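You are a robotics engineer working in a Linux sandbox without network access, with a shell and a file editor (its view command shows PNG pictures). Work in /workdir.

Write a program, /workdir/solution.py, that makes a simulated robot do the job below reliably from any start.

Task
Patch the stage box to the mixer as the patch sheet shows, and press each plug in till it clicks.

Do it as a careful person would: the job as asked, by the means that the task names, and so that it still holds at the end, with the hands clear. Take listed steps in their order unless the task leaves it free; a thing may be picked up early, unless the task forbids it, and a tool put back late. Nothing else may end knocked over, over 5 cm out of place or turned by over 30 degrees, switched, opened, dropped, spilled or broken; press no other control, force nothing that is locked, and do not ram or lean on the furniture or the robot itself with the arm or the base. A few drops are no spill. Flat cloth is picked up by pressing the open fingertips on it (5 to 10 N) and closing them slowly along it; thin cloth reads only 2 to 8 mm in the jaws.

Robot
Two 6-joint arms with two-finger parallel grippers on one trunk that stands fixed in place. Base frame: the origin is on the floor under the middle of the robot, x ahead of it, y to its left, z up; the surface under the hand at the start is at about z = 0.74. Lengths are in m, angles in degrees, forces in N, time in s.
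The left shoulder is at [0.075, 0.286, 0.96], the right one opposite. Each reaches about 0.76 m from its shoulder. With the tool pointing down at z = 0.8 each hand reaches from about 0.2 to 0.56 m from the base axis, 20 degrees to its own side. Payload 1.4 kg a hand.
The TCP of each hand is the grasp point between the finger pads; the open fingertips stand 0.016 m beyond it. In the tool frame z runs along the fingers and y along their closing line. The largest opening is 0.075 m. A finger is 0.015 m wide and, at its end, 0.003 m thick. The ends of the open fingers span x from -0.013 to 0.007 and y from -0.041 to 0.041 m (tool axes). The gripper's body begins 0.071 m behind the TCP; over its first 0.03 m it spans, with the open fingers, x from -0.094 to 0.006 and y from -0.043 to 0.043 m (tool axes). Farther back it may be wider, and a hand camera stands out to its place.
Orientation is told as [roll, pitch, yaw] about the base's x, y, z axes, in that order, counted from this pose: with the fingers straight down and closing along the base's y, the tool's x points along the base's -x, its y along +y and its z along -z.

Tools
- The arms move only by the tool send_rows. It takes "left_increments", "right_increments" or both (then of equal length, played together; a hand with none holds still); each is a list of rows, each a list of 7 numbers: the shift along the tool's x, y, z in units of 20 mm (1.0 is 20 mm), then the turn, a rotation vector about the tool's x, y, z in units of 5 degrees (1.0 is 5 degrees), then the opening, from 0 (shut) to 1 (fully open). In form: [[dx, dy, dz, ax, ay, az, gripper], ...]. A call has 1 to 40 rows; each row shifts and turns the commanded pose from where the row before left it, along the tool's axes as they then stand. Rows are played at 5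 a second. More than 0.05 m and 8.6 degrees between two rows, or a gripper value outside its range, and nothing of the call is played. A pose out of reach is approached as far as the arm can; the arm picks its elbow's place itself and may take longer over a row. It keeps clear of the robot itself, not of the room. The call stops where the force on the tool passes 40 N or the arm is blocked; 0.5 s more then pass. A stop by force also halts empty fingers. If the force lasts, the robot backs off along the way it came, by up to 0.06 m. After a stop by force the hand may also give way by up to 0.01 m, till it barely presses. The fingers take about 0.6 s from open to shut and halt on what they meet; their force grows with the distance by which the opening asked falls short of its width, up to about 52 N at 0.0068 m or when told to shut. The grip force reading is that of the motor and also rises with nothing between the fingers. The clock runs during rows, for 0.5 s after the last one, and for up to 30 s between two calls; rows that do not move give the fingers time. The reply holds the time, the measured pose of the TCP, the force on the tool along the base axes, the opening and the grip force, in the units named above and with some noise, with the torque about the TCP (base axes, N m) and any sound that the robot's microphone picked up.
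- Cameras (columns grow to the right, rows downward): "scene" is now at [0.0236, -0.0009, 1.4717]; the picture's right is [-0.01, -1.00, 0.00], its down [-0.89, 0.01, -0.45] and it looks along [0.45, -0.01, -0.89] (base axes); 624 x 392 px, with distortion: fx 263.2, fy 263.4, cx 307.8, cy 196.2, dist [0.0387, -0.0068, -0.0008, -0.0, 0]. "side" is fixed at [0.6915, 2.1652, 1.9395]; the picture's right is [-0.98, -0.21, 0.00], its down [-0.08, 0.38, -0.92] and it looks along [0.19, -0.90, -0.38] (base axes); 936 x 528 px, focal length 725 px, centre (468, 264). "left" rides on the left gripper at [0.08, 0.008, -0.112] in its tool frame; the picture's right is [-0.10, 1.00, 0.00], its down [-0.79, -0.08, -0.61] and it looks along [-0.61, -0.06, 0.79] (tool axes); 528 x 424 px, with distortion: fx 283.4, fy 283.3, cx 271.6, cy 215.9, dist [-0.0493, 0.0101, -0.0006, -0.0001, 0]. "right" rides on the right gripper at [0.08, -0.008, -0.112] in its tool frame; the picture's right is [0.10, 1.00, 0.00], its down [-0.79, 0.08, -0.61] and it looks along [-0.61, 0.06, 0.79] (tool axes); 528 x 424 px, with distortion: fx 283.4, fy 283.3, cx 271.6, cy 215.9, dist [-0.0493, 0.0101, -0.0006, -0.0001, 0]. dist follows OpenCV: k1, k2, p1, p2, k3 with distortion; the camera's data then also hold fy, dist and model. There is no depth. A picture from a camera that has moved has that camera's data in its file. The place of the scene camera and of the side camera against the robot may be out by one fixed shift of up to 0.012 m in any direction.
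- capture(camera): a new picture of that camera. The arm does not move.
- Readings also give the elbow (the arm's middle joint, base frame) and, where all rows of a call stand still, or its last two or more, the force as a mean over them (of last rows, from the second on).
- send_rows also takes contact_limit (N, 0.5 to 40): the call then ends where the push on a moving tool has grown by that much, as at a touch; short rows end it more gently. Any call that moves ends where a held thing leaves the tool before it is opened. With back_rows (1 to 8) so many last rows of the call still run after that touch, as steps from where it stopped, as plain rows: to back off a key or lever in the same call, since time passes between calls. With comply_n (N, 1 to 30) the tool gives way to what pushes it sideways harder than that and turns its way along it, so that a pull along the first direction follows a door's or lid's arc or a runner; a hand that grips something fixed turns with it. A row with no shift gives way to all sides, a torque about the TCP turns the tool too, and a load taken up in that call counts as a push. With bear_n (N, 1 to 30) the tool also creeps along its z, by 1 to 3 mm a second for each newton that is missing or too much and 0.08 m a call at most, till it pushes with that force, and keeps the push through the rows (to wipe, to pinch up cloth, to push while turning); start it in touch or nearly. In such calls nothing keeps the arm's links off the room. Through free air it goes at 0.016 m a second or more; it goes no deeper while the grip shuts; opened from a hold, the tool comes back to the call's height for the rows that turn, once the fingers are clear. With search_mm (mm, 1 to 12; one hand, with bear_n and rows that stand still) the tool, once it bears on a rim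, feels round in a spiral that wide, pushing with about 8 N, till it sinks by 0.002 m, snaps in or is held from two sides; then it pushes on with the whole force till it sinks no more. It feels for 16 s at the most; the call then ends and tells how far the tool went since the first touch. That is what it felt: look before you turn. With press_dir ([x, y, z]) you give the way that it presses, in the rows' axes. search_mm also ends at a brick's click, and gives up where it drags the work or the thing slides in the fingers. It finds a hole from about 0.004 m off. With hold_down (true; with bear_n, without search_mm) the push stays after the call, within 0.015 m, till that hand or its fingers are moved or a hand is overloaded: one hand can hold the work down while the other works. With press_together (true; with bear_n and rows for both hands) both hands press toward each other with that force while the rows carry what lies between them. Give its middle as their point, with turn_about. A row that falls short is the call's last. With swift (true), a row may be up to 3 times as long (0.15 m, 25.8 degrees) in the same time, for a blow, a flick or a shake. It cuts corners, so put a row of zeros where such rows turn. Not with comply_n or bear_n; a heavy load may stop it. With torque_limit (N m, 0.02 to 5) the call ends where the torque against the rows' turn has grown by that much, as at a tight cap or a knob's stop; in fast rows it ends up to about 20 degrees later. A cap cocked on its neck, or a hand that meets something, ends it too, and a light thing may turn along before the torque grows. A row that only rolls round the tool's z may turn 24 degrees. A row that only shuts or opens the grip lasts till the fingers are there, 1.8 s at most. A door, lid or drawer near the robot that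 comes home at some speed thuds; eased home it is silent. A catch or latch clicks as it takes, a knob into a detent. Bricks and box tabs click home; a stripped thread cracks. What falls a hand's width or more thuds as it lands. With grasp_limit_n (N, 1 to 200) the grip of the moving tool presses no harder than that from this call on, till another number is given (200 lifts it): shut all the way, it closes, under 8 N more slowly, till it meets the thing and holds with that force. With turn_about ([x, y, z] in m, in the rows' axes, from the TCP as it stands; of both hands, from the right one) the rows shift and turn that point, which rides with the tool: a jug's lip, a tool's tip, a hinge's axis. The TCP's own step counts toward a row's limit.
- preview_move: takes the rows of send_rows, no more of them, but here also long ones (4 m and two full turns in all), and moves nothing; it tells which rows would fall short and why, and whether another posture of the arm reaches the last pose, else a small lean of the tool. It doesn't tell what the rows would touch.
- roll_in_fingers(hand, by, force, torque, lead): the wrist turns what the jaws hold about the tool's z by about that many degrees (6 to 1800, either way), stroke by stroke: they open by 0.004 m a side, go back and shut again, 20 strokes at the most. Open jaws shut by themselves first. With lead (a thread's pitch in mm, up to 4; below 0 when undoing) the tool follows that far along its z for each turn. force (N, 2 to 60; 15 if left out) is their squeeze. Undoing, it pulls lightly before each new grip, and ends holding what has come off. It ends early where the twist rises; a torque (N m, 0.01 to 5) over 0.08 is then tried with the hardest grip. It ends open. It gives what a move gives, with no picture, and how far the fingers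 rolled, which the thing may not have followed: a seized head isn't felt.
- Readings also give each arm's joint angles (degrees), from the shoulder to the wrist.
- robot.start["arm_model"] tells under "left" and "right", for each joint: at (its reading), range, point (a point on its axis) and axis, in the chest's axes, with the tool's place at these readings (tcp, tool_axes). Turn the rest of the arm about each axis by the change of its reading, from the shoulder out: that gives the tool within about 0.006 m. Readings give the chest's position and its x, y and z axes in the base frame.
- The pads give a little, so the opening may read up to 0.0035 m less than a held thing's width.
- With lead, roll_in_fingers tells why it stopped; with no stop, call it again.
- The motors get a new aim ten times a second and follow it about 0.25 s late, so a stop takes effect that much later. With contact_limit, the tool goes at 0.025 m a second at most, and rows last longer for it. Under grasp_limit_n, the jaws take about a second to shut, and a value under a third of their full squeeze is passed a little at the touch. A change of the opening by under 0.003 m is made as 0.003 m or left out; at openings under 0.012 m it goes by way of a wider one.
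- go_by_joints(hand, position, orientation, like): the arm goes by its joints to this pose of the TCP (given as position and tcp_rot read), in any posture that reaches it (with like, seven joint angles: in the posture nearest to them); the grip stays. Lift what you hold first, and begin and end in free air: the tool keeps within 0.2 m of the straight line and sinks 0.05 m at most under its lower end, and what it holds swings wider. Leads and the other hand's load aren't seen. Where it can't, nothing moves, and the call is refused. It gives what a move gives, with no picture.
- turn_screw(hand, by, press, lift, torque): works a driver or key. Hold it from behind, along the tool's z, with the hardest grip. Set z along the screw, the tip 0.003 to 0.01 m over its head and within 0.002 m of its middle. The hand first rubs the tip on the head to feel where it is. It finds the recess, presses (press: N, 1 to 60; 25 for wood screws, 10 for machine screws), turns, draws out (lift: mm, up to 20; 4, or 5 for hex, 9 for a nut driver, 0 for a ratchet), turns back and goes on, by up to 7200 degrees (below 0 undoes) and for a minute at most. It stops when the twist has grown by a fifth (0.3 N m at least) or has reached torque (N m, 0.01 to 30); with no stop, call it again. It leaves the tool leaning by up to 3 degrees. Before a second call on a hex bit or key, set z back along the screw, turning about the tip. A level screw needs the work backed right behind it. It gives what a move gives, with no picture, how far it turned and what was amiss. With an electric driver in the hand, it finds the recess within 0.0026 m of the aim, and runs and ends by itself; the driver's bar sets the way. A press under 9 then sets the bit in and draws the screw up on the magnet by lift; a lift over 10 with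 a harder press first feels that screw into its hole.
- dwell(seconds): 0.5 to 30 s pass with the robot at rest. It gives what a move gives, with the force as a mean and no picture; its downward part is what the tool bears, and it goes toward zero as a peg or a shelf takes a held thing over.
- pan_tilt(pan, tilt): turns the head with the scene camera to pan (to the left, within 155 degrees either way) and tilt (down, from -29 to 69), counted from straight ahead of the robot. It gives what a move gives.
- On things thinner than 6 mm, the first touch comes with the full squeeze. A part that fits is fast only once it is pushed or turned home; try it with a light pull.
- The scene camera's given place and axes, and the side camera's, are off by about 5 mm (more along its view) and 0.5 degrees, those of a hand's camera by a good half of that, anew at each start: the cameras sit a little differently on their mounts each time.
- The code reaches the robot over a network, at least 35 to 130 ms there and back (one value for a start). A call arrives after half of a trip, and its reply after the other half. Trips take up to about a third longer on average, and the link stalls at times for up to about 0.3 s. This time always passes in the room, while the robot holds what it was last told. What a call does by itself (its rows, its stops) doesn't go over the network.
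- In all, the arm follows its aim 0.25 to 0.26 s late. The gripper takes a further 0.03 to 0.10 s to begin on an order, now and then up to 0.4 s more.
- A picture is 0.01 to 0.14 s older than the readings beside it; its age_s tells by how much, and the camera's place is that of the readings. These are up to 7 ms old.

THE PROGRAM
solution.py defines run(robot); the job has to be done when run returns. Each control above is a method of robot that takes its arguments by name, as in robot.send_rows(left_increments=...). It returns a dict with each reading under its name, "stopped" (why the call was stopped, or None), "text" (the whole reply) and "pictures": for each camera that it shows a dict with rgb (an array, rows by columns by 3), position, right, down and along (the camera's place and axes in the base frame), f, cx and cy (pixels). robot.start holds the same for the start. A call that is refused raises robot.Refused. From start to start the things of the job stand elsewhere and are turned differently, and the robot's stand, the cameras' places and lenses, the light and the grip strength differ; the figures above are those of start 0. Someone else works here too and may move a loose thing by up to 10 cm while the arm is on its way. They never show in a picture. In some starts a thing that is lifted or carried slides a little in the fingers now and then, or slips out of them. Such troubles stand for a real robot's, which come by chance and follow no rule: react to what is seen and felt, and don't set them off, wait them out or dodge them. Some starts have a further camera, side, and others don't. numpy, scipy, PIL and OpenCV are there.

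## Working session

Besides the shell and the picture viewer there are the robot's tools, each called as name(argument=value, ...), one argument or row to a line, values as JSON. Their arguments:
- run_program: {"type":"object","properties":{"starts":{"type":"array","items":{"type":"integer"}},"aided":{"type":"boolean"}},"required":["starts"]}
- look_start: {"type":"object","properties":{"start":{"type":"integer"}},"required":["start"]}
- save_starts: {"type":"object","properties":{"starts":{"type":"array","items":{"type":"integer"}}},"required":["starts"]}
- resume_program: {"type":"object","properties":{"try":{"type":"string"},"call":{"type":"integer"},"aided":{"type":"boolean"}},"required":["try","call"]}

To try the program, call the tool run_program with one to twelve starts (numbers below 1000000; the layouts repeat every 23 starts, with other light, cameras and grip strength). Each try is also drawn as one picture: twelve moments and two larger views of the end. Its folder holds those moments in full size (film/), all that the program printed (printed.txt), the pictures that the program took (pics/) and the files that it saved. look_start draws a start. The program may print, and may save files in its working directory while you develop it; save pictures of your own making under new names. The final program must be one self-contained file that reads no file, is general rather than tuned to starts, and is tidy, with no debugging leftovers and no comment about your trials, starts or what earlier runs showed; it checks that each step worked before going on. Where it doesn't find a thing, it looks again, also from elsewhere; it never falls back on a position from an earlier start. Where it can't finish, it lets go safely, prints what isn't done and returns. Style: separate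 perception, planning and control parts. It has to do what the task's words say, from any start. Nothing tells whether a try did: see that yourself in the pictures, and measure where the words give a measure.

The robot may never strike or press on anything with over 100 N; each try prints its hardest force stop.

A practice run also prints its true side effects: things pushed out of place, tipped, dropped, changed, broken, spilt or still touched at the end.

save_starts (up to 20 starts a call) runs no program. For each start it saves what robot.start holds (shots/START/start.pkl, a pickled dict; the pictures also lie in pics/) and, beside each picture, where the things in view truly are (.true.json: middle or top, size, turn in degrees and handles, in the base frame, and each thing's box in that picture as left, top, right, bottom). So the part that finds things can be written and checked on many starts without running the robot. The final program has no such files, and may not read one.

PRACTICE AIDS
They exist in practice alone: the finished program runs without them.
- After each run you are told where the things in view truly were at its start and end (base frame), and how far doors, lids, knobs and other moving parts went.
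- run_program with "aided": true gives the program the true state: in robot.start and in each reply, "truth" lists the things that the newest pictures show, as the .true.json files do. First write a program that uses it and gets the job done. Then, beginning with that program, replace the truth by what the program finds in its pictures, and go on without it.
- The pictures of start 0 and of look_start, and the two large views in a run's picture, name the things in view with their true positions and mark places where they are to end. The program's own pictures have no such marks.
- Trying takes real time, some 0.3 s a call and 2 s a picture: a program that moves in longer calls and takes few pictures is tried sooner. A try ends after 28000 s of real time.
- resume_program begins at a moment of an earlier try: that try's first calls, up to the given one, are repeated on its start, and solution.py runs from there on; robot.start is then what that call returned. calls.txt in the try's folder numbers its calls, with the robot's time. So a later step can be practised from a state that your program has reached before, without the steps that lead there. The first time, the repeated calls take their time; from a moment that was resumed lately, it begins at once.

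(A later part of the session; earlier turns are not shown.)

```bash
cd /workdir && sed -n 380,743p src/80_job.py
```

```text
    def close_in(self, plug, hand, pose, grasp, tolerance):
        """From the backed-off pose, takes the open fingers round a plug, looking once more on the way, and shuts them."""
        self.arms.settle(hand, pose @ grasp @ shift(z=-22 * MM), 2 * MM, tries=2)
        seen = self.refit(plug, self.arms.picture(hand), 2 * MM, (2 * DEG, 2 * DEG, 10 * DEG))
        if seen is None:
            raise Trouble(f"the {plug} is no longer before the {hand} hand")
        self.arms.settle(hand, unrolled(seen, pose) @ grasp, tolerance, tries=3)
        self.arms.grip(hand, 0)

    def let_go(self, hand):
        if hand == self.hand:
            self.hand = self.held = None
        shut_on = self.arms.opening(hand) if self.arms.grips[hand] == 0 else 0
        self.arms.grip(hand, max(self.arms.grips[hand], np.clip(shut_on + 13 * MM, LEAVING_OPENING, FULL_OPENING)))
        self.arms.move(hand, self.arms.tool(hand) @ shift(z=-BACK_OFF))

    def pull_aside(self, plug, hand, way):
        """Lifts a plug by its pinched cord and lays it down again, nose first, a level shift away."""
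        start, tail = self.arms.tool(hand), unit(plug.pose[:3, 2] * (1, 1, 0))
        down = way + (self.calibration.table() + PLUG_RADIUS + 5 * MM - apply(plug.pose, TAIL * Z)[2]) * Z
        high = (self.calibration.table() + 0.13 - start[2, 3]) * Z
        for offset in (high, high + way - 0.05 * tail, down + 0.06 * Z - 0.05 * tail, down):
            self.arms.move(hand, frame(position=offset) @ start)
        plug.pose = frame(position=down) @ plug.pose
        self.let_go(hand)

    def stretch(self, plug, way, **options):
        """Shifts the held plug as far along a way as a seated other end lets it. Returns whether it got there."""
        tool, shares = self.arms.tool(self.hand), np.linspace(1, 0, 21)
        tails = apply(tool @ inverse(self.held), TAIL * Z) + shares[:, None] * way
        free = (np.linalg.norm(tails - self.leash.point, axis=1) < self.leash.length) | (plug.partner not in self.room.seated)
        return self.arms.move(self.hand, frame(position=(shares * free).max() * way) @ tool, stride=2, **options)

    def tug(self, plug):
        """Draws the held plug outward, harder than usual, to free a cord that is caught under a panel's edge."""
        mixer = self.calibration.panel("mixer")
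        now, picked = apply(inverse(mixer), np.array([self.arms.tool(self.hand)[:3, 3], self.picked_at]))
        goal = np.array([picked[0] - 0.05, np.sign(picked[1]) * max(0.3, abs(picked[1]) + 0.05), max(now[2], 0.01)])
        self.stretch(plug, mixer[:3, :3] @ (goal - now), leeway=0.06)

    def free_cord(self, plug):
        """Tries in turn to lift the held plug's cord off what it has caught on, to tug it free, and to turn the hand
        out of a cord."""
        plug.hold_ups += 1
        toward_catch = 0.06 * unit(self.arms.lags[self.hand][0]) * (1, 1, 0)
        self.park(OTHER[self.hand])
        rise = self.calibration.table() + 0.33 - self.arms.tool(self.hand)[2, 3]
        if plug.hold_ups % 3 == 1:
            self.stretch(plug, toward_catch + rise * Z, leeway=0.025)
        elif plug.hold_ups % 3 == 2:
            self.tug(plug)
        else:
            self.give_way(self.hand)

    def pick(self, plug):
        self.locate(plug)
        if plug in self.room.seated:
            return
        planner, neighbours = self.planner(plug), self.neighbours(plug)
        options = planner.picks(plug.pose, neighbours, plug.failed_grasps)
        if not options:
            raise Trouble(f"no hand can take the {plug} where it lies")
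        _, hand, grasp, opening = options[0]
        self.park(OTHER[hand])
        self.travel_to(hand, plug.pose @ grasp @ shift(z=-BACK_OFF), opening)
        plug.failed_grasps.append(grasp)
        pose = self.refit(plug, self.arms.picture(hand), 4 * MM, (4 * DEG, 4 * DEG, 15 * DEG))
        if pose is None:
            raise Trouble(f"the {plug} is no longer where it was")
        self.close_in(plug, hand, pose, grasp, 1.2 * MM)
        if holds_cord(grasp):
            return self.pull_aside(plug, hand, planner.way_aside(plug.pose, neighbours))
        self.hand, self.held, self.picked_at = hand, inverse(plug.pose) @ self.arms.tool(hand), plug.middle()
        self.check_grip(plug)
        if not stands_in(pose, planner.socket) and not self.arms.move(hand, shift(z=0.06) @ self.arms.tool(hand)):
            self.tug(plug)
        self.study_grasp(plug)
        plug.failed_grasps.clear()
        if not stands_in(pose, planner.socket) and self.may_be_entwined(plug):
            self.lift_clear(plug, planner)

    def may_be_entwined(self, plug):
        """Whether a lead that is not begun lies on the same side as the loose end of one that is."""
        return plug.partner not in self.room.seated and any(
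            end.partner in self.room.seated and self.off_mixer(end) * self.off_mixer(plug) > 0 for end in self.loose_plugs())

    def lift_clear(self, plug, planner):
        """Lifts a whole lead off the table, so that no cord lies on it any more, and lays its other end down again."""
        landing = planner.landing_place(np.sign(self.off_mixer(plug)), self.neighbours(plug, plug.partner))
        for joints in planner.hoist(self.hand, self.held, plug.pose, landing):
            self.travel(self.hand, joints)
            plug.partner.pose, plug.pose = landing, self.arms.tool(self.hand) @ inverse(self.held)

    def put_down(self, plug):
        hand = self.hand
        now = self.arms.tool(hand) @ inverse(self.held)
        pose = self.planner(plug).resting_place(hand, self.held, now, self.neighbours(plug))
        self.travel_to(hand, shift(z=0.03) @ pose @ self.held)
        self.arms.move(hand, pose @ self.held)
        plug.pose = pose
        self.let_go(hand)

    def hand_over(self, plug, planner):
        giver, taker, near = self.hand, OTHER[self.hand], None
        for _ in range(4):
            grasp, near = planner.next_hand_over(giver, self.held, near)
            plug.failed_meetings = planner.failed_meetings + [near]
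            self.park(taker)
            self.travel_to(giver, near @ self.held)
            self.study_grasp(plug)
            self.travel_to(taker, unrolled(plug.pose, near) @ grasp @ shift(z=-BACK_OFF), TAKING_OPENING)
            pose = self.refit(plug, self.arms.picture(taker), 5 * MM, (3 * DEG, 3 * DEG, 15 * DEG))
            if pose is None:
                raise Trouble(f"the {taker} hand does not see the {plug}")
            self.held, pose = inverse(plug.pose) @ pose @ self.held, unrolled(pose, near)
            roll = inverse(pose) @ plug.pose
            if planner.cost_to_go(taker, inverse(roll) @ grasp) < planner.cost_to_go(taker, grasp) + 0.8:
                break
            near = near @ roll
        self.close_in(plug, taker, pose, grasp, 1.2 * MM)
        if not self.arms.holds_plug(taker):
            raise Trouble(f"the {taker} hand missed the {plug}")
        self.hand, self.held = taker, inverse(plug.pose) @ self.arms.tool(taker)
        plug.failed_meetings.pop()
        self.let_go(giver)
        self.travel(giver, PARKING[giver], stride=2)
        self.study_grasp(plug)

    # ---- plugging in

    def sight_socket(self, plug):
        """Sees the held plug and its socket in one picture. Returns the socket's pose and where the nose's tip is in it.
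        While cords hide the panel for a few pictures, its last good fit stands in."""
        picture = self.study_grasp(plug, at_socket=True)
        tip, panel = apply(plug.pose, -NOSE_LENGTH[plug.kind] * Z), self.calibration.panel(plug.panel)
        fit = fit_panel(picture, plug.panel, panel, 3.5 * MM, 0.7 * DEG)
        if fit.share < 0.8 and stands_in(plug.pose, socket_pose(panel, plug.index)):
            under_tip = frame(position=tip + 2 * MM * Z - socket_pose(panel, plug.index)[:3, 3]) @ panel
            fit = max(fit, fit_panel(picture, plug.panel, under_tip, 3.5 * MM, 1.5 * DEG), key=lambda fit: fit.merit)
        self.panel_fits.append(fit)
        checked = plug.panel in self.checked_panels
        good = [fit for fit in self.panel_fits[-5:] if fit.share > (0.3 if checked else 0.45) and fit.count > 25]
        if not good or not checked and len(self.panel_fits) == 1 and off_by_a_socket(picture, plug.panel, fit):
            raise PanelMoved(f"the {plug.panel} is not where it was")
        socket = socket_pose(good[-1].pose, plug.index)
        return socket, apply(inverse(socket), tip)

    def hover(self, plug, socket, height):
        back, nose = inverse(self.held), NOSE_LENGTH[plug.kind]
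        if separation(socket, self.arms.tool(self.hand) @ back)[1] > 25 * DEG:
            raise Trouble(f"the {plug} has turned in the fingers")
        self.arms.settle(self.hand, socket @ shift(z=nose + height) @ self.held, 0.7 * MM, apply(back, -nose * Z), back[:3, 2], 7)

    def line_up(self, plug, aside, detour):
        """Brings the nose just over its socket, or a little aside. By a detour it comes in low, to push away a cord that
        lies there. Returns the pose of the place that it is over."""
        self.hover(plug, self.sight_socket(plug)[0], 8 * MM)
        socket = self.sight_socket(plug)[0]
        for height in () if detour is None else (8 * MM, 2 * MM):
            self.arms.move(self.hand, socket @ shift(*detour) @ shift(z=NOSE_LENGTH[plug.kind] + height) @ self.held, 0.3)
        for _ in range(3):
            self.hover(plug, socket @ shift(*aside), 2.3 * MM)
            socket, tip = self.sight_socket(plug)
            if np.linalg.norm(tip[:2] - aside) < 1.3 * MM:
                break
        return socket @ shift(*aside)

    def press(self, plug, socket, held, depth, force):
        """Presses the plug along its socket. Returns whether the hand has stayed over it, as far as the arm's give allows."""
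        nose = NOSE_LENGTH[plug.kind]
        pose, tip = socket @ shift(z=nose - depth) @ held, apply(inverse(held), -nose * Z)
        self.arms.push(self.hand, self.room.pushing_aim(self.hand, pose, tip, -force * Z)[0])
        astray = step_between(socket, self.arms.tool(self.hand) @ inverse(held))
        return np.linalg.norm(astray[:2]) < (5 + 0.35 * force) * MM and np.linalg.norm(astray[3:]) < (6 + 0.15 * force) * DEG

    def drive_home(self, plug, socket, held):
        """Presses ever harder on a plug whose nose has entered, till it clicks. Returns whether it is home."""
        nose = NOSE_LENGTH[plug.kind]
        for _ in range(3):
            for force in range(10, 41, 4):
                if self.arms.clicked or not self.press(plug, socket, held, nose, force):
                    break
            self.arms.relax(self.hand)
            self.press(plug, socket, held, nose, 0)
            if self.arms.clicked:
                return True
            (socket, tip), held = self.sight_socket(plug), self.held
            if force > 30 and self.held_in_sight and np.linalg.norm(tip + (HOME_DEPTH[plug.kind] + MM) * Z) < 3 * MM:
                return True
            if tip[2] > -4 * MM or np.linalg.norm(tip[:2]) > 5 * MM:
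                break
        return False

    def try_socket(self, plug, aside, detour):
        """Feels with light presses whether the nose enters, and if so drives it home. Returns whether it is home."""
        socket = self.line_up(plug, aside, detour)
        nose, held, depths = NOSE_LENGTH[plug.kind], self.held, []
        self.arms.move(self.hand, socket @ shift(z=nose - 1.5 * MM) @ held, 0.1)
        for force in (3, 8):
            self.press(plug, socket, held, 2 * MM, force)
            depths += [] if self.arms.clicked else [-self.sight_socket(plug)[1][2]]
        if self.arms.clicked or depths[1] > np.clip(depths[0] + 0.8 * MM, 0.5 * MM, 2.5 * MM):
            if self.drive_home(plug, socket, held):
                return True
        self.press(plug, socket, held, 0, 0)
        self.arms.move(self.hand, socket @ shift(z=nose + 0.01) @ held, 0.3)
        return False

    def find_way_in(self, plug, planner):
        self.park(OTHER[self.hand])
        self.travel(self.hand, planner.upright_place(self.hand, self.held, plug.pose))
        self.study_grasp(plug)
        if planner.insertion_cost(self.hand, self.held) == np.inf:
            raise Trouble(f"the {plug} has turned in the fingers")
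        self.travel_to(self.hand, plug.socket(self.calibration) @ shift(z=NOSE_LENGTH[plug.kind] + 0.02) @ self.held)
        if not any(self.try_socket(plug, aside * unit(self.held[:2, 2]), detour) for aside, detour in SOCKET_TRIES):
            raise Trouble(f"the {plug} does not go in")

    def insert(self, plug, planner):
        hand, socket = self.hand, plug.socket(self.calibration)
        self.arms.clicked, self.panel_fits = False, []
        try:
            if not (stands_in(plug.pose, socket) and self.drive_home(plug, self.sight_socket(plug)[0], self.held)):
                self.find_way_in(plug, planner)
        except Trouble as trouble:
            tool = self.arms.tool(hand)
            if self.arms.holds_plug(hand) and separation(tool @ inverse(self.held), socket)[0] < 0.03:
                self.arms.move(hand, shift(z=0.03) @ tool, 0.3)
            if isinstance(trouble, PanelMoved):
                self.find_panel_again(plug.panel)
            raise
        self.room.seated.append(plug)
        self.checked_panels.clear()
        if plug.partner.pose is not None and plug.partner not in self.room.seated:
            plug.partner.pose = frame(position=self.leash.point - apply(plug.partner.pose, TAIL * Z)) @ plug.partner.pose
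        self.let_go(hand)
        self.travel(hand, PARKING[hand], stride=1)

    # ---- the whole job

    def advance(self, plug):
        """Takes the next step toward a plug's socket."""
        if self.hand is None:
            return self.pick(plug)
        planner = self.planner(plug)
        cost_to_go = planner.cost_to_go(self.hand, self.held)
        if stands_in(plug.pose, planner.socket) or planner.insertion_cost(self.hand, self.held) < max(3.5, cost_to_go + 0.5):
            return self.insert(plug, planner)
        if cost_to_go < np.inf:
            return self.hand_over(plug, planner)
        self.put_down(plug)

    def recover(self, plug, trouble):
        """Draws back each hand that does not hold the plug, and frees the plug's cord if that has caught."""
        if self.hand is not None:
            plug.pose = self.arms.tool(self.hand) @ inverse(self.held)
        for hand in HANDS:
            if hand != self.hand or not self.arms.holds_plug(hand):
                if self.arms.grips[hand] < FULL_OPENING and np.abs(self.arms.joints(hand) - PARKING[hand]).max() > 3 * DEG:
                    self.let_go(hand)
                    with suppress(Trouble):
                        self.travel(hand, PARKING[hand], stride=1)
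        if isinstance(trouble, HeldUp) and trouble.hand == self.hand:
            with suppress(Trouble):
                self.free_cord(plug)

    def patch(self, plug):
        """Works on a plug till it is in, or till it lies on the table after some setbacks."""
        limit, in_hand = plug.setbacks + 3, 0
        for steps in range(40):
            if plug in self.room.seated or self.hand is None and (plug.setbacks >= limit or steps >= 12):
                return
            try:
                in_hand = 0 if self.hand is None else in_hand
                if self.hand and (in_hand % 4 == 3 or steps >= 16):
                    self.put_down(plug)
                else:
                    self.advance(plug)
            except Trouble as trouble:
                print(f"{plug}: {trouble}")
                plug.setbacks, in_hand = plug.setbacks + 1, in_hand + 1
                self.recover(plug, trouble)
        raise Trouble(f"the {plug} can be neither plugged in nor put down")

    def off_mixer(self, plug):
        """How far to the left of the mixer's middle a plug's lead lies, as far as that is known."""
        ends = [end.middle() for end in (plug, plug.partner) if end.pose is not None and end not in self.room.seated]
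        return apply(inverse(self.calibration.panel("mixer")), np.mean(ends, 0))[1] if ends else 0

    def crosses_row(self, female):
        """Whether a stage box plug's cord lies along most of the box for as long as its other end is loose."""
        return np.sign(self.off_mixer(female)) * SOCKET_Y[female.index] < -0.03

    def awkwardness(self, plug):
        """The sort key for what to do next. The stage box is filled first, while no plug stands before it and no slack
        lies on it, and no cord is drawn over a lead that is not begun. The mixer ends follow from the topmost cord down;
        only a cord that lies along the box is taken off it at once."""
        if plug.kind == "male":
            begun = plug.partner in self.room.seated
            stage, rest = 0 if begun and self.crosses_row(plug.partner) else 2, [-self.room.seated.index(plug.partner) if begun else 1]
        else:
            others = [other for other in self.loose_plugs() if other.kind == "female" and other is not plug]
            in_the_way = sum(0 < self.off_mixer(other) * self.off_mixer(plug) < self.off_mixer(plug) ** 2 for other in others)
            under_slack = sum((other.index - plug.index) * (other.index - plug.partner.index) <= 0 for other in others)
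            stage, rest = 1, [plug.pose is None, in_the_way, self.crosses_row(plug) * (1 + under_slack)]
        return plug.setbacks // 6, stage, plug.setbacks // 3, *rest

    def patch_all(self):
        for _ in range(6 * len(self.plugs)):
            waiting = [plug for plug in self.loose_plugs() if plug.setbacks < 12]
            if waiting:
                self.patch(min(waiting, key=self.awkwardness))
            if self.arms.popped:
                self.inspect()

    def inspect(self):
        """Looks at all plugs that were put in. Those that stand raised count as loose again, and so do those that are
        not to be seen after a plug was heard to pop out. Returns whether all are still home."""
        unseen, self.arms.popped, amiss = np.inf if self.arms.popped else 0, False, []
        for name in PANELS:
            plugs = [plug for plug in self.room.seated if plug.panel == name]
            heights = self.look_into_sockets(plugs) if plugs else {}
            amiss += [plug for plug in plugs if heights.get(plug, unseen) > RAISED]
        for plug in amiss:
            print(f"{plug}: not home in its socket")
            self.room.seated.remove(plug)
        return not amiss

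    def work(self):
        self.calibrate()
        self.read_sheet()
        self.survey()
        for _ in range(3):
            self.patch_all()
            if self.inspect():
                break

    def withdraw(self):
        """Lets go, low over the table, of what a hand may still hold, and takes both hands out of the way."""
        if self.hand is not None:
            tool = self.arms.tool(self.hand)
            drop = max(tool[2, 3] - self.room.ground(tool[:3, 3]) - 0.04, 0)
            self.arms.move(self.hand, shift(z=-drop) @ tool, contact_limit=15)
            self.let_go(self.hand)
        for hand in HANDS * 2:
            try:
                self.park(hand)
            except Trouble:
                self.arms.move(hand, shift(z=0.05) @ self.arms.tool(hand))


def run(robot):
    job = Job(robot)
    for step in (job.work, job.withdraw):
        try:
            step()
        except Trouble as trouble:
            print(f"Given up: {trouble}")
    undone = [f"the {plug} is not in {plug.panel} socket {SOCKET_NAMES[plug.panel][plug.index]}" for plug in job.loose_plugs()]
    if undone or not job.plugs:
        print("Not done:", "; ".join(undone) or "no lead is patched")
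    else:
        print("All leads are patched as the sheet shows.")
```

```bash
cd /workdir && cat src/50_calibration.py src/60_space.py
```

```text
# ======================================================================================================================
# Perception: where the hands truly are
# ======================================================================================================================

def weight_torques(hand, joints):
    """Rough torques (N m) that the arm's weight puts on its joints."""
    tool, links = arm_links(hand, joints[..., None, :] + 1e-5 * np.eye(7, 6, -1))
    energy = 9.81 * (links[..., 1:, 2] @ (0.6, 0.5, 0.9, 0.75) + 0.35 * tool[..., 2, 3])
    return (energy[..., :1] - energy[..., 1:]) / 1e-5


class Calibration:
    """The errors of each arm (joint offsets, sag, the camera's seat) and the places of the panels, fitted together to
    all views of the panels. A panel that has been moved gets a new place."""

    SPREADS = np.r_[[2.5 * DEG] * 6, [0.15 * DEG] * 3, [0.5 * DEG] * 3, 2 * MM, 2 * MM, 3.5 * MM, [0.3 * DEG] * 3]

    def __init__(self):
        self.errors = np.zeros((2, 18))
        self.places = np.zeros((0, 4))
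        self.place_of = {}
        self.sights = {hand: [] for hand in HANDS}
        self.mount_fits = {}

    def true_joints(self, hand, read, errors=None):
        errors = self.errors[HANDS.index(hand)] if errors is None else errors
        return read + errors[:6] + errors[6:12] * weight_torques(hand, read)

    def read_joints(self, hand, true):
        return 2 * true - self.true_joints(hand, true)

    def mount(self, hand, errors=None):
        return CAMERA_MOUNT[hand] @ step_pose((self.errors[HANDS.index(hand)] if errors is None else errors)[12:])

    def panel(self, name):
        return self._place_poses(self.places)[self.place_of[name]]

    def table(self):
        return np.median(self.places[:, 2]) - PANEL_HEIGHT if len(self.places) else NOMINAL_TABLE

    @staticmethod
    def _place_poses(places):
        return frame(turn_about(Z, places[:, 3]), places[:, :3])

    def add_sight(self, hand, read, camera, name, fit, moved=False):
        """Takes in a panel's fit, made with the camera at the given pose and the joints as read."""
        if moved or name not in self.place_of:
            self.place_of[name] = len(self.places)
            self.places = np.vstack([self.places, [*fit.pose[:3, 3], np.arctan2(fit.pose[1, 0], fit.pose[0, 0])]])
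        play = np.linalg.inv(springs(0.6 * MM, 0.12 * DEG, inverse(fit.pose) @ camera))
        whitening = np.linalg.inv(np.linalg.cholesky(4 * fit.covariance() + play))
        self.sights[hand].append((read, self.place_of[name], inverse(camera) @ fit.pose, whitening))

    def _misfits(self, values):
        """Whitened errors in rows of six: first those of the sights, then those against what is known beforehand."""
        errors, places = values[:36].reshape(2, 18), values[36:].reshape(-1, 4)
        seen, known = [], [errors / self.SPREADS]
        for hand, error in zip(HANDS, errors):
            if self.sights[hand]:
                read, place, sight, whitening = map(np.array, zip(*self.sights[hand]))
                camera = forward(hand, self.true_joints(hand, read, error)) @ self.mount(hand, error)
                seen.append((whitening @ step_between(camera @ sight, self._place_poses(places)[place])[..., None])[..., 0])
            if hand in self.mount_fits:
                fit = self.mount_fits[hand]
                covariance = 4 * fit.covariance() + np.linalg.inv(springs(0.4 * MM, 0.1 * DEG))
                step = step_between(fit.pose, CAMERA_MOUNT[hand] @ inverse(self.mount(hand, error)))
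                known.append(np.linalg.solve(np.linalg.cholesky(covariance), step))
        known += [(places[:1, 2] - NOMINAL_TABLE - PANEL_HEIGHT) / (4 * MM), np.diff(places[:, 2]) / (0.5 * MM)]
        return np.vstack(seen), np.concatenate([part.ravel() for part in known])

    def solve(self, rounds=3):
        """Refits everything; returns how badly each sight fits."""
        values = np.r_[self.errors.ravel(), self.places.ravel()]
        for _ in range(rounds):
            seen, known = self._misfits(values)
            weights = np.r_[np.repeat((1 + (seen ** 2).sum(1) / 25) ** -0.5, 6), np.ones(len(known))]
            misfit = np.r_[seen.ravel(), known]
            jacobian = np.array([np.concatenate([part.ravel() for part in self._misfits(values + 1e-6 * axis)]) - misfit
                                 for axis in np.eye(len(values))]).T / 1e-6
            values = values - np.linalg.lstsq(jacobian * weights[:, None], misfit * weights, rcond=None)[0]
        self.errors, self.places = values[:36].reshape(2, 18), values[36:].reshape(-1, 4)
        return np.linalg.norm(self._misfits(values)[0], axis=1)


# ======================================================================================================================
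# Planning: free space and routes
# ======================================================================================================================

ROBOT_BODY = [Solid(box_corners((-0.3, 0.166), (-0.5, 0.5), (0.78, 0.862))),
              Solid(box_corners((-0.3, 0.12), (-0.42, 0.42), (0.86, 1.02))),
              Solid(box_corners((-0.3, 0.07), (-0.1, 0.1), (0.5, 1.6)))]
PANEL_SOLIDS = {name: Solid(box_corners(PANEL_X[name], (-PANEL_HALF_WIDTH, PANEL_HALF_WIDTH), (-PANEL_HEIGHT, 0)))
                for name in PANELS}
KNOBS = box_corners((-52 * MM, -77 * MM, -107 * MM, -122 * MM, -137 * MM), SOCKET_Y, (-1 * MM,))
PLUG_SPINE = np.linspace(-5 * MM, TAIL - 5 * MM, 6)[:, None] * Z
CORD_LENGTH = 0.42
HELD_OPENING = 19 * MM
JOINT_STIFFNESS = np.array([80, 80, 80, 10, 10, 10])
PARKING = {hand: solve_joints(hand, frame(tool_rotation(0, -10, 0), (0.27, 0.4 * SIDE[hand], 1.02)))[0] for hand in HANDS}

# The point to which a held plug's cord leads, and how far from there the plug's tail may be taken.
Leash = namedtuple("Leash", "point length")


def ramp(value, good, bad):
    """0 at a good value and better, 1 at a bad one, and growing as a square."""
    return np.maximum((value - good) / (bad - good), 0) ** 2


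@lru_cache(maxsize=None)
def gripper_points(hand, millimetres):
    return np.vstack([solid.points for solid in gripper_solids(hand, millimetres)])


class Posture:
    """An arm at many joint angles (n x 6): points on its gripper, and balls that stand for its links and its load."""

    def __init__(self, hand, joints, opening, grasp=None):
        self.hand, self.joints, self.opening = hand, np.atleast_2d(joints), opening
        self.tool, links = arm_links(hand, self.joints)
        self.points = apply(self.tool, gripper_points(hand, round(opening / MM)))
        _, elbow, root, end, wrist = np.moveaxis(links, 1, 0)
        self.balls = np.stack([elbow, wrist] + [root + share * (end - root) for share in np.linspace(0, 1, 7)], 1)
        self.radii = np.array([0.045, 0.042] + [0.04] * 7)
        self.load = self.balls[:, :0] if grasp is None else apply(self.tool @ inverse(grasp), PLUG_SPINE)
        self.balls = np.concatenate([self.balls, self.load], 1)
        self.radii = np.r_[self.radii, [PLUG_RADIUS] * self.load.shape[1]]

    def gap_to_points(self, points, radii=0.0):
        return (gripper_gap(self.hand, self.opening, apply(inverse(self.tool), points)) - radii).min(-1)

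    def gap_to_arm(self, other):
        apart = np.linalg.norm(self.balls[:, :, None] - other.balls[:, None], axis=-1) - self.radii[:, None] - other.radii
        gaps = [apart.min((1, 2))]
        near = np.linalg.norm(self.tool[:, :3, 3] - other.tool[:, :3, 3], axis=-1).min() < 0.42
        for a, b in ((self, other), (other, self)):
            gaps += [a.gap_to_points(b.balls, b.radii)] + ([a.gap_to_points(b.points)] if near else [])
        return np.min(np.broadcast_arrays(*gaps), 0)


class Room:
    """What stands in the arms' way: the table, the panels, the sheet, the plugs that are in and the robot's trunk."""

    def __init__(self, calibration):
        self.calibration = calibration
        self.sheet = Solid(box_corners((0.56, 0.9), (-0.4, 0.3), (0.7, 1.08)))
        self.seated = []

    def keep_off_sheet(self, pose=None):
        """Takes the sheet for a tent at a pose, or for one that fills the space behind the stage box."""
        if pose is None:
            wedge = [(x + 0.3 * z, y, z) for x in (0.075, 0.3) for y in (-0.3, 0.3) for z in (-0.05, 0.28)]
            self.sheet = Solid(apply(self.calibration.panel("stage box"), wedge))
        else:
            face = apply(pose, box_corners(SHEET_X, SHEET_Y, [5 * MM]))
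            self.sheet = Solid(np.vstack([face, face + 0.3 * X]))

    def gap(self, posture):
        """The arm's distance from everything but the table. The robot keeps off its own body by its joints as read."""
        as_read = forward(posture.hand, self.calibration.read_joints(posture.hand, posture.joints))
        solids = [(posture.tool @ inverse(as_read), solid) for solid in ROBOT_BODY] + [(np.eye(4), self.sheet)]
        solids += [(self.calibration.panel(name), PANEL_SOLIDS[name]) for name in self.calibration.place_of]
        gaps = []
        for pose, solid in solids:
            gaps.append(solid.gap(apply(inverse(pose), posture.points)).min(1))
            gaps.append((solid.gap(apply(inverse(pose), posture.balls)) - posture.radii).min(1))
        bumps = [apply(plug.socket(self.calibration), PLUG_SPINE) for plug in self.seated]
        bumps += [apply(self.calibration.panel("mixer"), KNOBS)] if "mixer" in self.calibration.place_of else []
        if bumps:
            bumps = np.vstack(bumps)
            gaps.append(posture.gap_to_points(bumps, PLUG_RADIUS))
            gaps.append((np.linalg.norm(posture.balls[:, :, None] - bumps, axis=-1).min(2) - posture.radii).min(1) - PLUG_RADIUS)
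        return np.min(gaps, 0)

    def gap_to_cords(self, points):
        """Roughly how far points are from the cords that rise from seated plugs and arch between them."""
        cords = [np.full(3, np.inf)]
        for plug in self.seated:
            start, end = (apply(end.socket(self.calibration), TAIL * Z) for end in (plug, plug.partner))
            shares = (0, 0.15, 0.3, 0.45) if plug.partner in self.seated else (0,)
            cords += [start] + [start + 0.04 * Z + share * (end - start) for share in shares]
        return np.linalg.norm(points[..., None, :] - cords, axis=-1).min(-1)

    def gap_to_panels(self, points):
        gaps = [PANEL_SOLIDS[name].gap(apply(inverse(self.calibration.panel(name)), points)) for name in self.calibration.place_of]
        return np.min(gaps, 0, initial=np.inf)

    def behind_panels(self, points, eyes):
        """Which points on the table a panel hides."""
        below_top, sights = self.calibration.table() + PANEL_HEIGHT - MM - points[..., 2], eyes - points
        return (below_top > 0.02) & (self.gap_to_panels(points + sights * (below_top / sights[..., 2])[..., None]) < 8 * MM)

    def ground(self, points):
        """The height of what lies under points."""
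        table = self.calibration.table()
        return table + PANEL_HEIGHT * (self.gap_to_panels(points * (1, 1, 0) + (table + 0.02) * Z) < 0)

    def height(self, posture, tips=True):
        """The arm's height over the table, with or without its fingertips."""
        counted = tips | (gripper_points(posture.hand, round(posture.opening / MM))[:, 2] < -20 * MM)
        lowest = np.minimum(posture.points[:, counted, 2].min(1), (posture.balls[..., 2] - posture.radii).min(1))
        return lowest - self.calibration.table()

    def depth_in_cords(self, posture):
        """How deep the gripper is in the space in which cords lie and arch."""
        depth, points = 0.05 - self.height(posture), np.concatenate([posture.points, posture.load], 1)
        for plug in self.seated:
            offset = points - plug.socket(self.calibration)[:3, 3]
            depth = np.maximum(depth, np.minimum(0.145 - offset[..., 2], 0.14 - np.hypot(offset[..., 0], offset[..., 1])).max(1))
        return np.maximum(depth, 0)

    def pushing_aim(self, hand, pose, point, force):
        """The aim, in joints as read, at which the soft arm stands at a pose and pushes with a force through a point of
        its tool; and how far that aim keeps from the robot's body, into which the robot would not follow it."""
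        joints = self.calibration.read_joints(hand, solve_joints(hand, pose)[0])
        points = apply(forward(hand, joints + 1e-5 * np.eye(7, 6, -1)), point)
        aim = np.clip(joints + (points[1:] - points[0]) @ force / 1e-5 / JOINT_STIFFNESS, JOINT_LOW, JOINT_HIGH)
        gripper = Posture(hand, aim, HELD_OPENING).points
        return aim, min(solid.gap(gripper).min() for solid in ROBOT_BODY)


def joint_line(a, b, step):
    count = max(1, int(np.ceil(np.abs((b - a) * (1.5, 1.5, 1.5, 1, 1, 1)).max() / step)))
    return a + np.arange(1, count + 1)[:, None] / count * (b - a)


def plan_route(room, hand, start, goal, opening, other, grasp=None, leash=None):
    """Joint angles to pass through on the way to the goal, clear of the room and of the other arm's posture."""
    def measures(joints):
        posture = Posture(hand, joints, opening, grasp)
        gap = np.minimum(np.minimum(room.gap(posture), room.height(posture)), posture.gap_to_arm(other))
        overreach = np.zeros(len(gap))
        if leash is not None:
            tails = apply(posture.tool @ inverse(grasp), TAIL * Z)
            overreach = np.maximum(np.linalg.norm(tails - leash.point, axis=-1) - leash.length + 0.01, 0)
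        return gap, room.depth_in_cords(posture), overreach

    def raised(pose, height):
        """The pose lifted to a height, and pointed outward as far as the arm needs to get there."""
        across = unit(np.cross(pose[:3, 3] - arm_base(hand), Z))
        poses = frame(turn_about(across, np.arange(0, 50, 8) * DEG) @ pose[:3, :3], pose[:3, 3] + max(height - pose[2, 3], 0.02) * Z)
        return poses[np.argmax(solve_joints(hand, poses)[1] > 5 * DEG)]

    end_gaps, _, end_overreach = measures(np.array([start, goal]))
    first, last = forward(hand, start), forward(hand, goal)
    middle, table = forward(hand, (start + goal) / 2), room.calibration.table()
    drawn_back = first @ shift(z=-0.06), last @ shift(z=-0.06)
    options = [[], drawn_back[:1], drawn_back[1:]]
    for height in table + np.array([0.15, 0.22, 0.29]):
        options += [[raised(first, height)], [raised(last, height)], [raised(middle, height)],
                    [raised(first, height), raised(last, height)]]
    random, plain = np.random.default_rng(0), len(options)
    for poses in [[middle], [first, last], drawn_back[:1], drawn_back, [first], [first, middle, last]] * 20:
        options.append([frame(position=random.normal((0, 0.03 * SIDE[hand], 0.05), 0.05)) @ pose
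                        @ frame(turn(random.normal(0, 0.2, 3))) for pose in poses])
    best, least = None, np.inf
    for number, vias in enumerate(options):
        if number >= plain and least < np.inf and not best[1]:
            break
        joints, margins = solve_joints(hand, np.array(vias).reshape(-1, 4, 4))
        corners = [start, *joints, goal]
        length = np.linalg.norm(np.diff(corners, axis=0), axis=1).sum()
        if (margins < 3 * DEG).any() or length > least:
            continue
        path = np.vstack([joint_line(a, b, 5 * DEG) for a, b in zip(corners, corners[1:])])
        gap, depth, overreach = measures(path)
        tools = forward(hand, path)
        allowed = np.min([max(end_gap, -5 * MM) + 0.15 * separation(end, tools)[0] - 2 * MM
                          for end, end_gap in zip((first, last), end_gaps)] + [np.full(len(path), 0.025)], 0)
        stretch = max(overreach.max() - end_overreach.max(), 0)
        crowding = np.maximum(allowed - gap, 0).max()
        sideways = np.linalg.norm(np.diff(np.vstack([first[:2, 3], tools[:, :2, 3]]), axis=0), axis=1)
        cost = length + depth @ (1.5 + 400 * sideways) + 60 * stretch + 200 * crowding
        if (gap > np.minimum(allowed, 6 * MM)).all() and cost < least:
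            best, least = (corners[1:], crowding > 5 * MM or stretch > 0.02), cost
    if best is None:
        raise Trouble(f"no free way for the {hand} arm")
    return best[0]


def plan_giving_way(room, hand, tool, lag, other, random):
    """Joint angles at which a hand is turned far the way that a cord has pulled it, so that the cord can slide off."""
    wish = 0.02 * unit(lag[0]), 55 * DEG * unit(unit(lag[1]) + random.normal(0, 0.3, 3))
    changes = random.normal(0, 1, (2, 500, 3)) * random.uniform(0, 1, (500, 1))
    poses = frame(turn(wish[1] + 0.5 * changes[1]) @ tool[:3, :3], tool[:3, 3] + wish[0] + 0.03 * changes[0])
    joints, margins = solve_joints(hand, poses)
    posture = Posture(hand, joints, LEAVING_OPENING)
    gap = np.minimum(np.minimum(room.gap(posture), room.height(posture)), posture.gap_to_arm(other))
    return joints[np.argmin(np.linalg.norm(changes, axis=(0, 2)) + 9 * ramp(gap, 0.015, 0.005) + 9 * ramp(margins, 8 * DEG, 3 * DEG))]


GAZE = unit(np.array([-0.33, 0, 0.94]))


def camera_views(hand, target, distance, rotations):
    """Tool poses, one for each rotation, that show a point above the fingers in the hand's picture."""
    return frame(rotations, target - rotations @ CAMERA_MOUNT[hand][:3, 3] - distance * (rotations @ GAZE))


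def plan_view(room, hand, target, distance, rotation, other):
    """Joint angles for a look at a point, as near as may be to the wished distance and tool rotation."""
    random, count = np.random.default_rng(0), 1200
    turns = random.normal(0, 1, (count, 3)) * np.linspace(0, 0.5, count)[:, None]
    swings, farther = random.uniform((-2, 0), (2, 1), (count, 2)).T * (np.arange(count) % [[2], [3]] > 0)
    rotations = turn_about(Z, swings) @ rotation @ turn(turns)
    tools = camera_views(hand, target, (distance + 0.12 * farther ** 2)[:, None], rotations)
    joints, margins = solve_joints(hand, tools)
    costs = (np.linalg.norm(rotations @ GAZE - rotation @ GAZE, axis=1) + 0.3 * separation(frame(rotation), tools)[1]
             + 0.6 * farther ** 2 + ramp(margins, 15 * DEG, 4 * DEG) + room.behind_panels(target, apply(tools, CAMERA_MOUNT[hand][:3, 3])))
    best, least = None, np.inf
    for batch in np.array_split([k for k in np.argsort(costs) if margins[k] > 6 * DEG], 8):
        if len(batch) and costs[batch[0]] < least:
            posture = Posture(hand, joints[batch], FULL_OPENING)
            gap = np.minimum(np.minimum(room.gap(posture), room.height(posture)), posture.gap_to_arm(other))
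            totals = np.where(gap > 0.02, costs[batch] + 15 * room.depth_in_cords(posture), np.inf)
            if totals.min() < least:
                best, least = joints[batch[totals.argmin()]], totals.min()
    if best is None:
        raise Trouble(f"the {hand} hand cannot look there")
    return best
```

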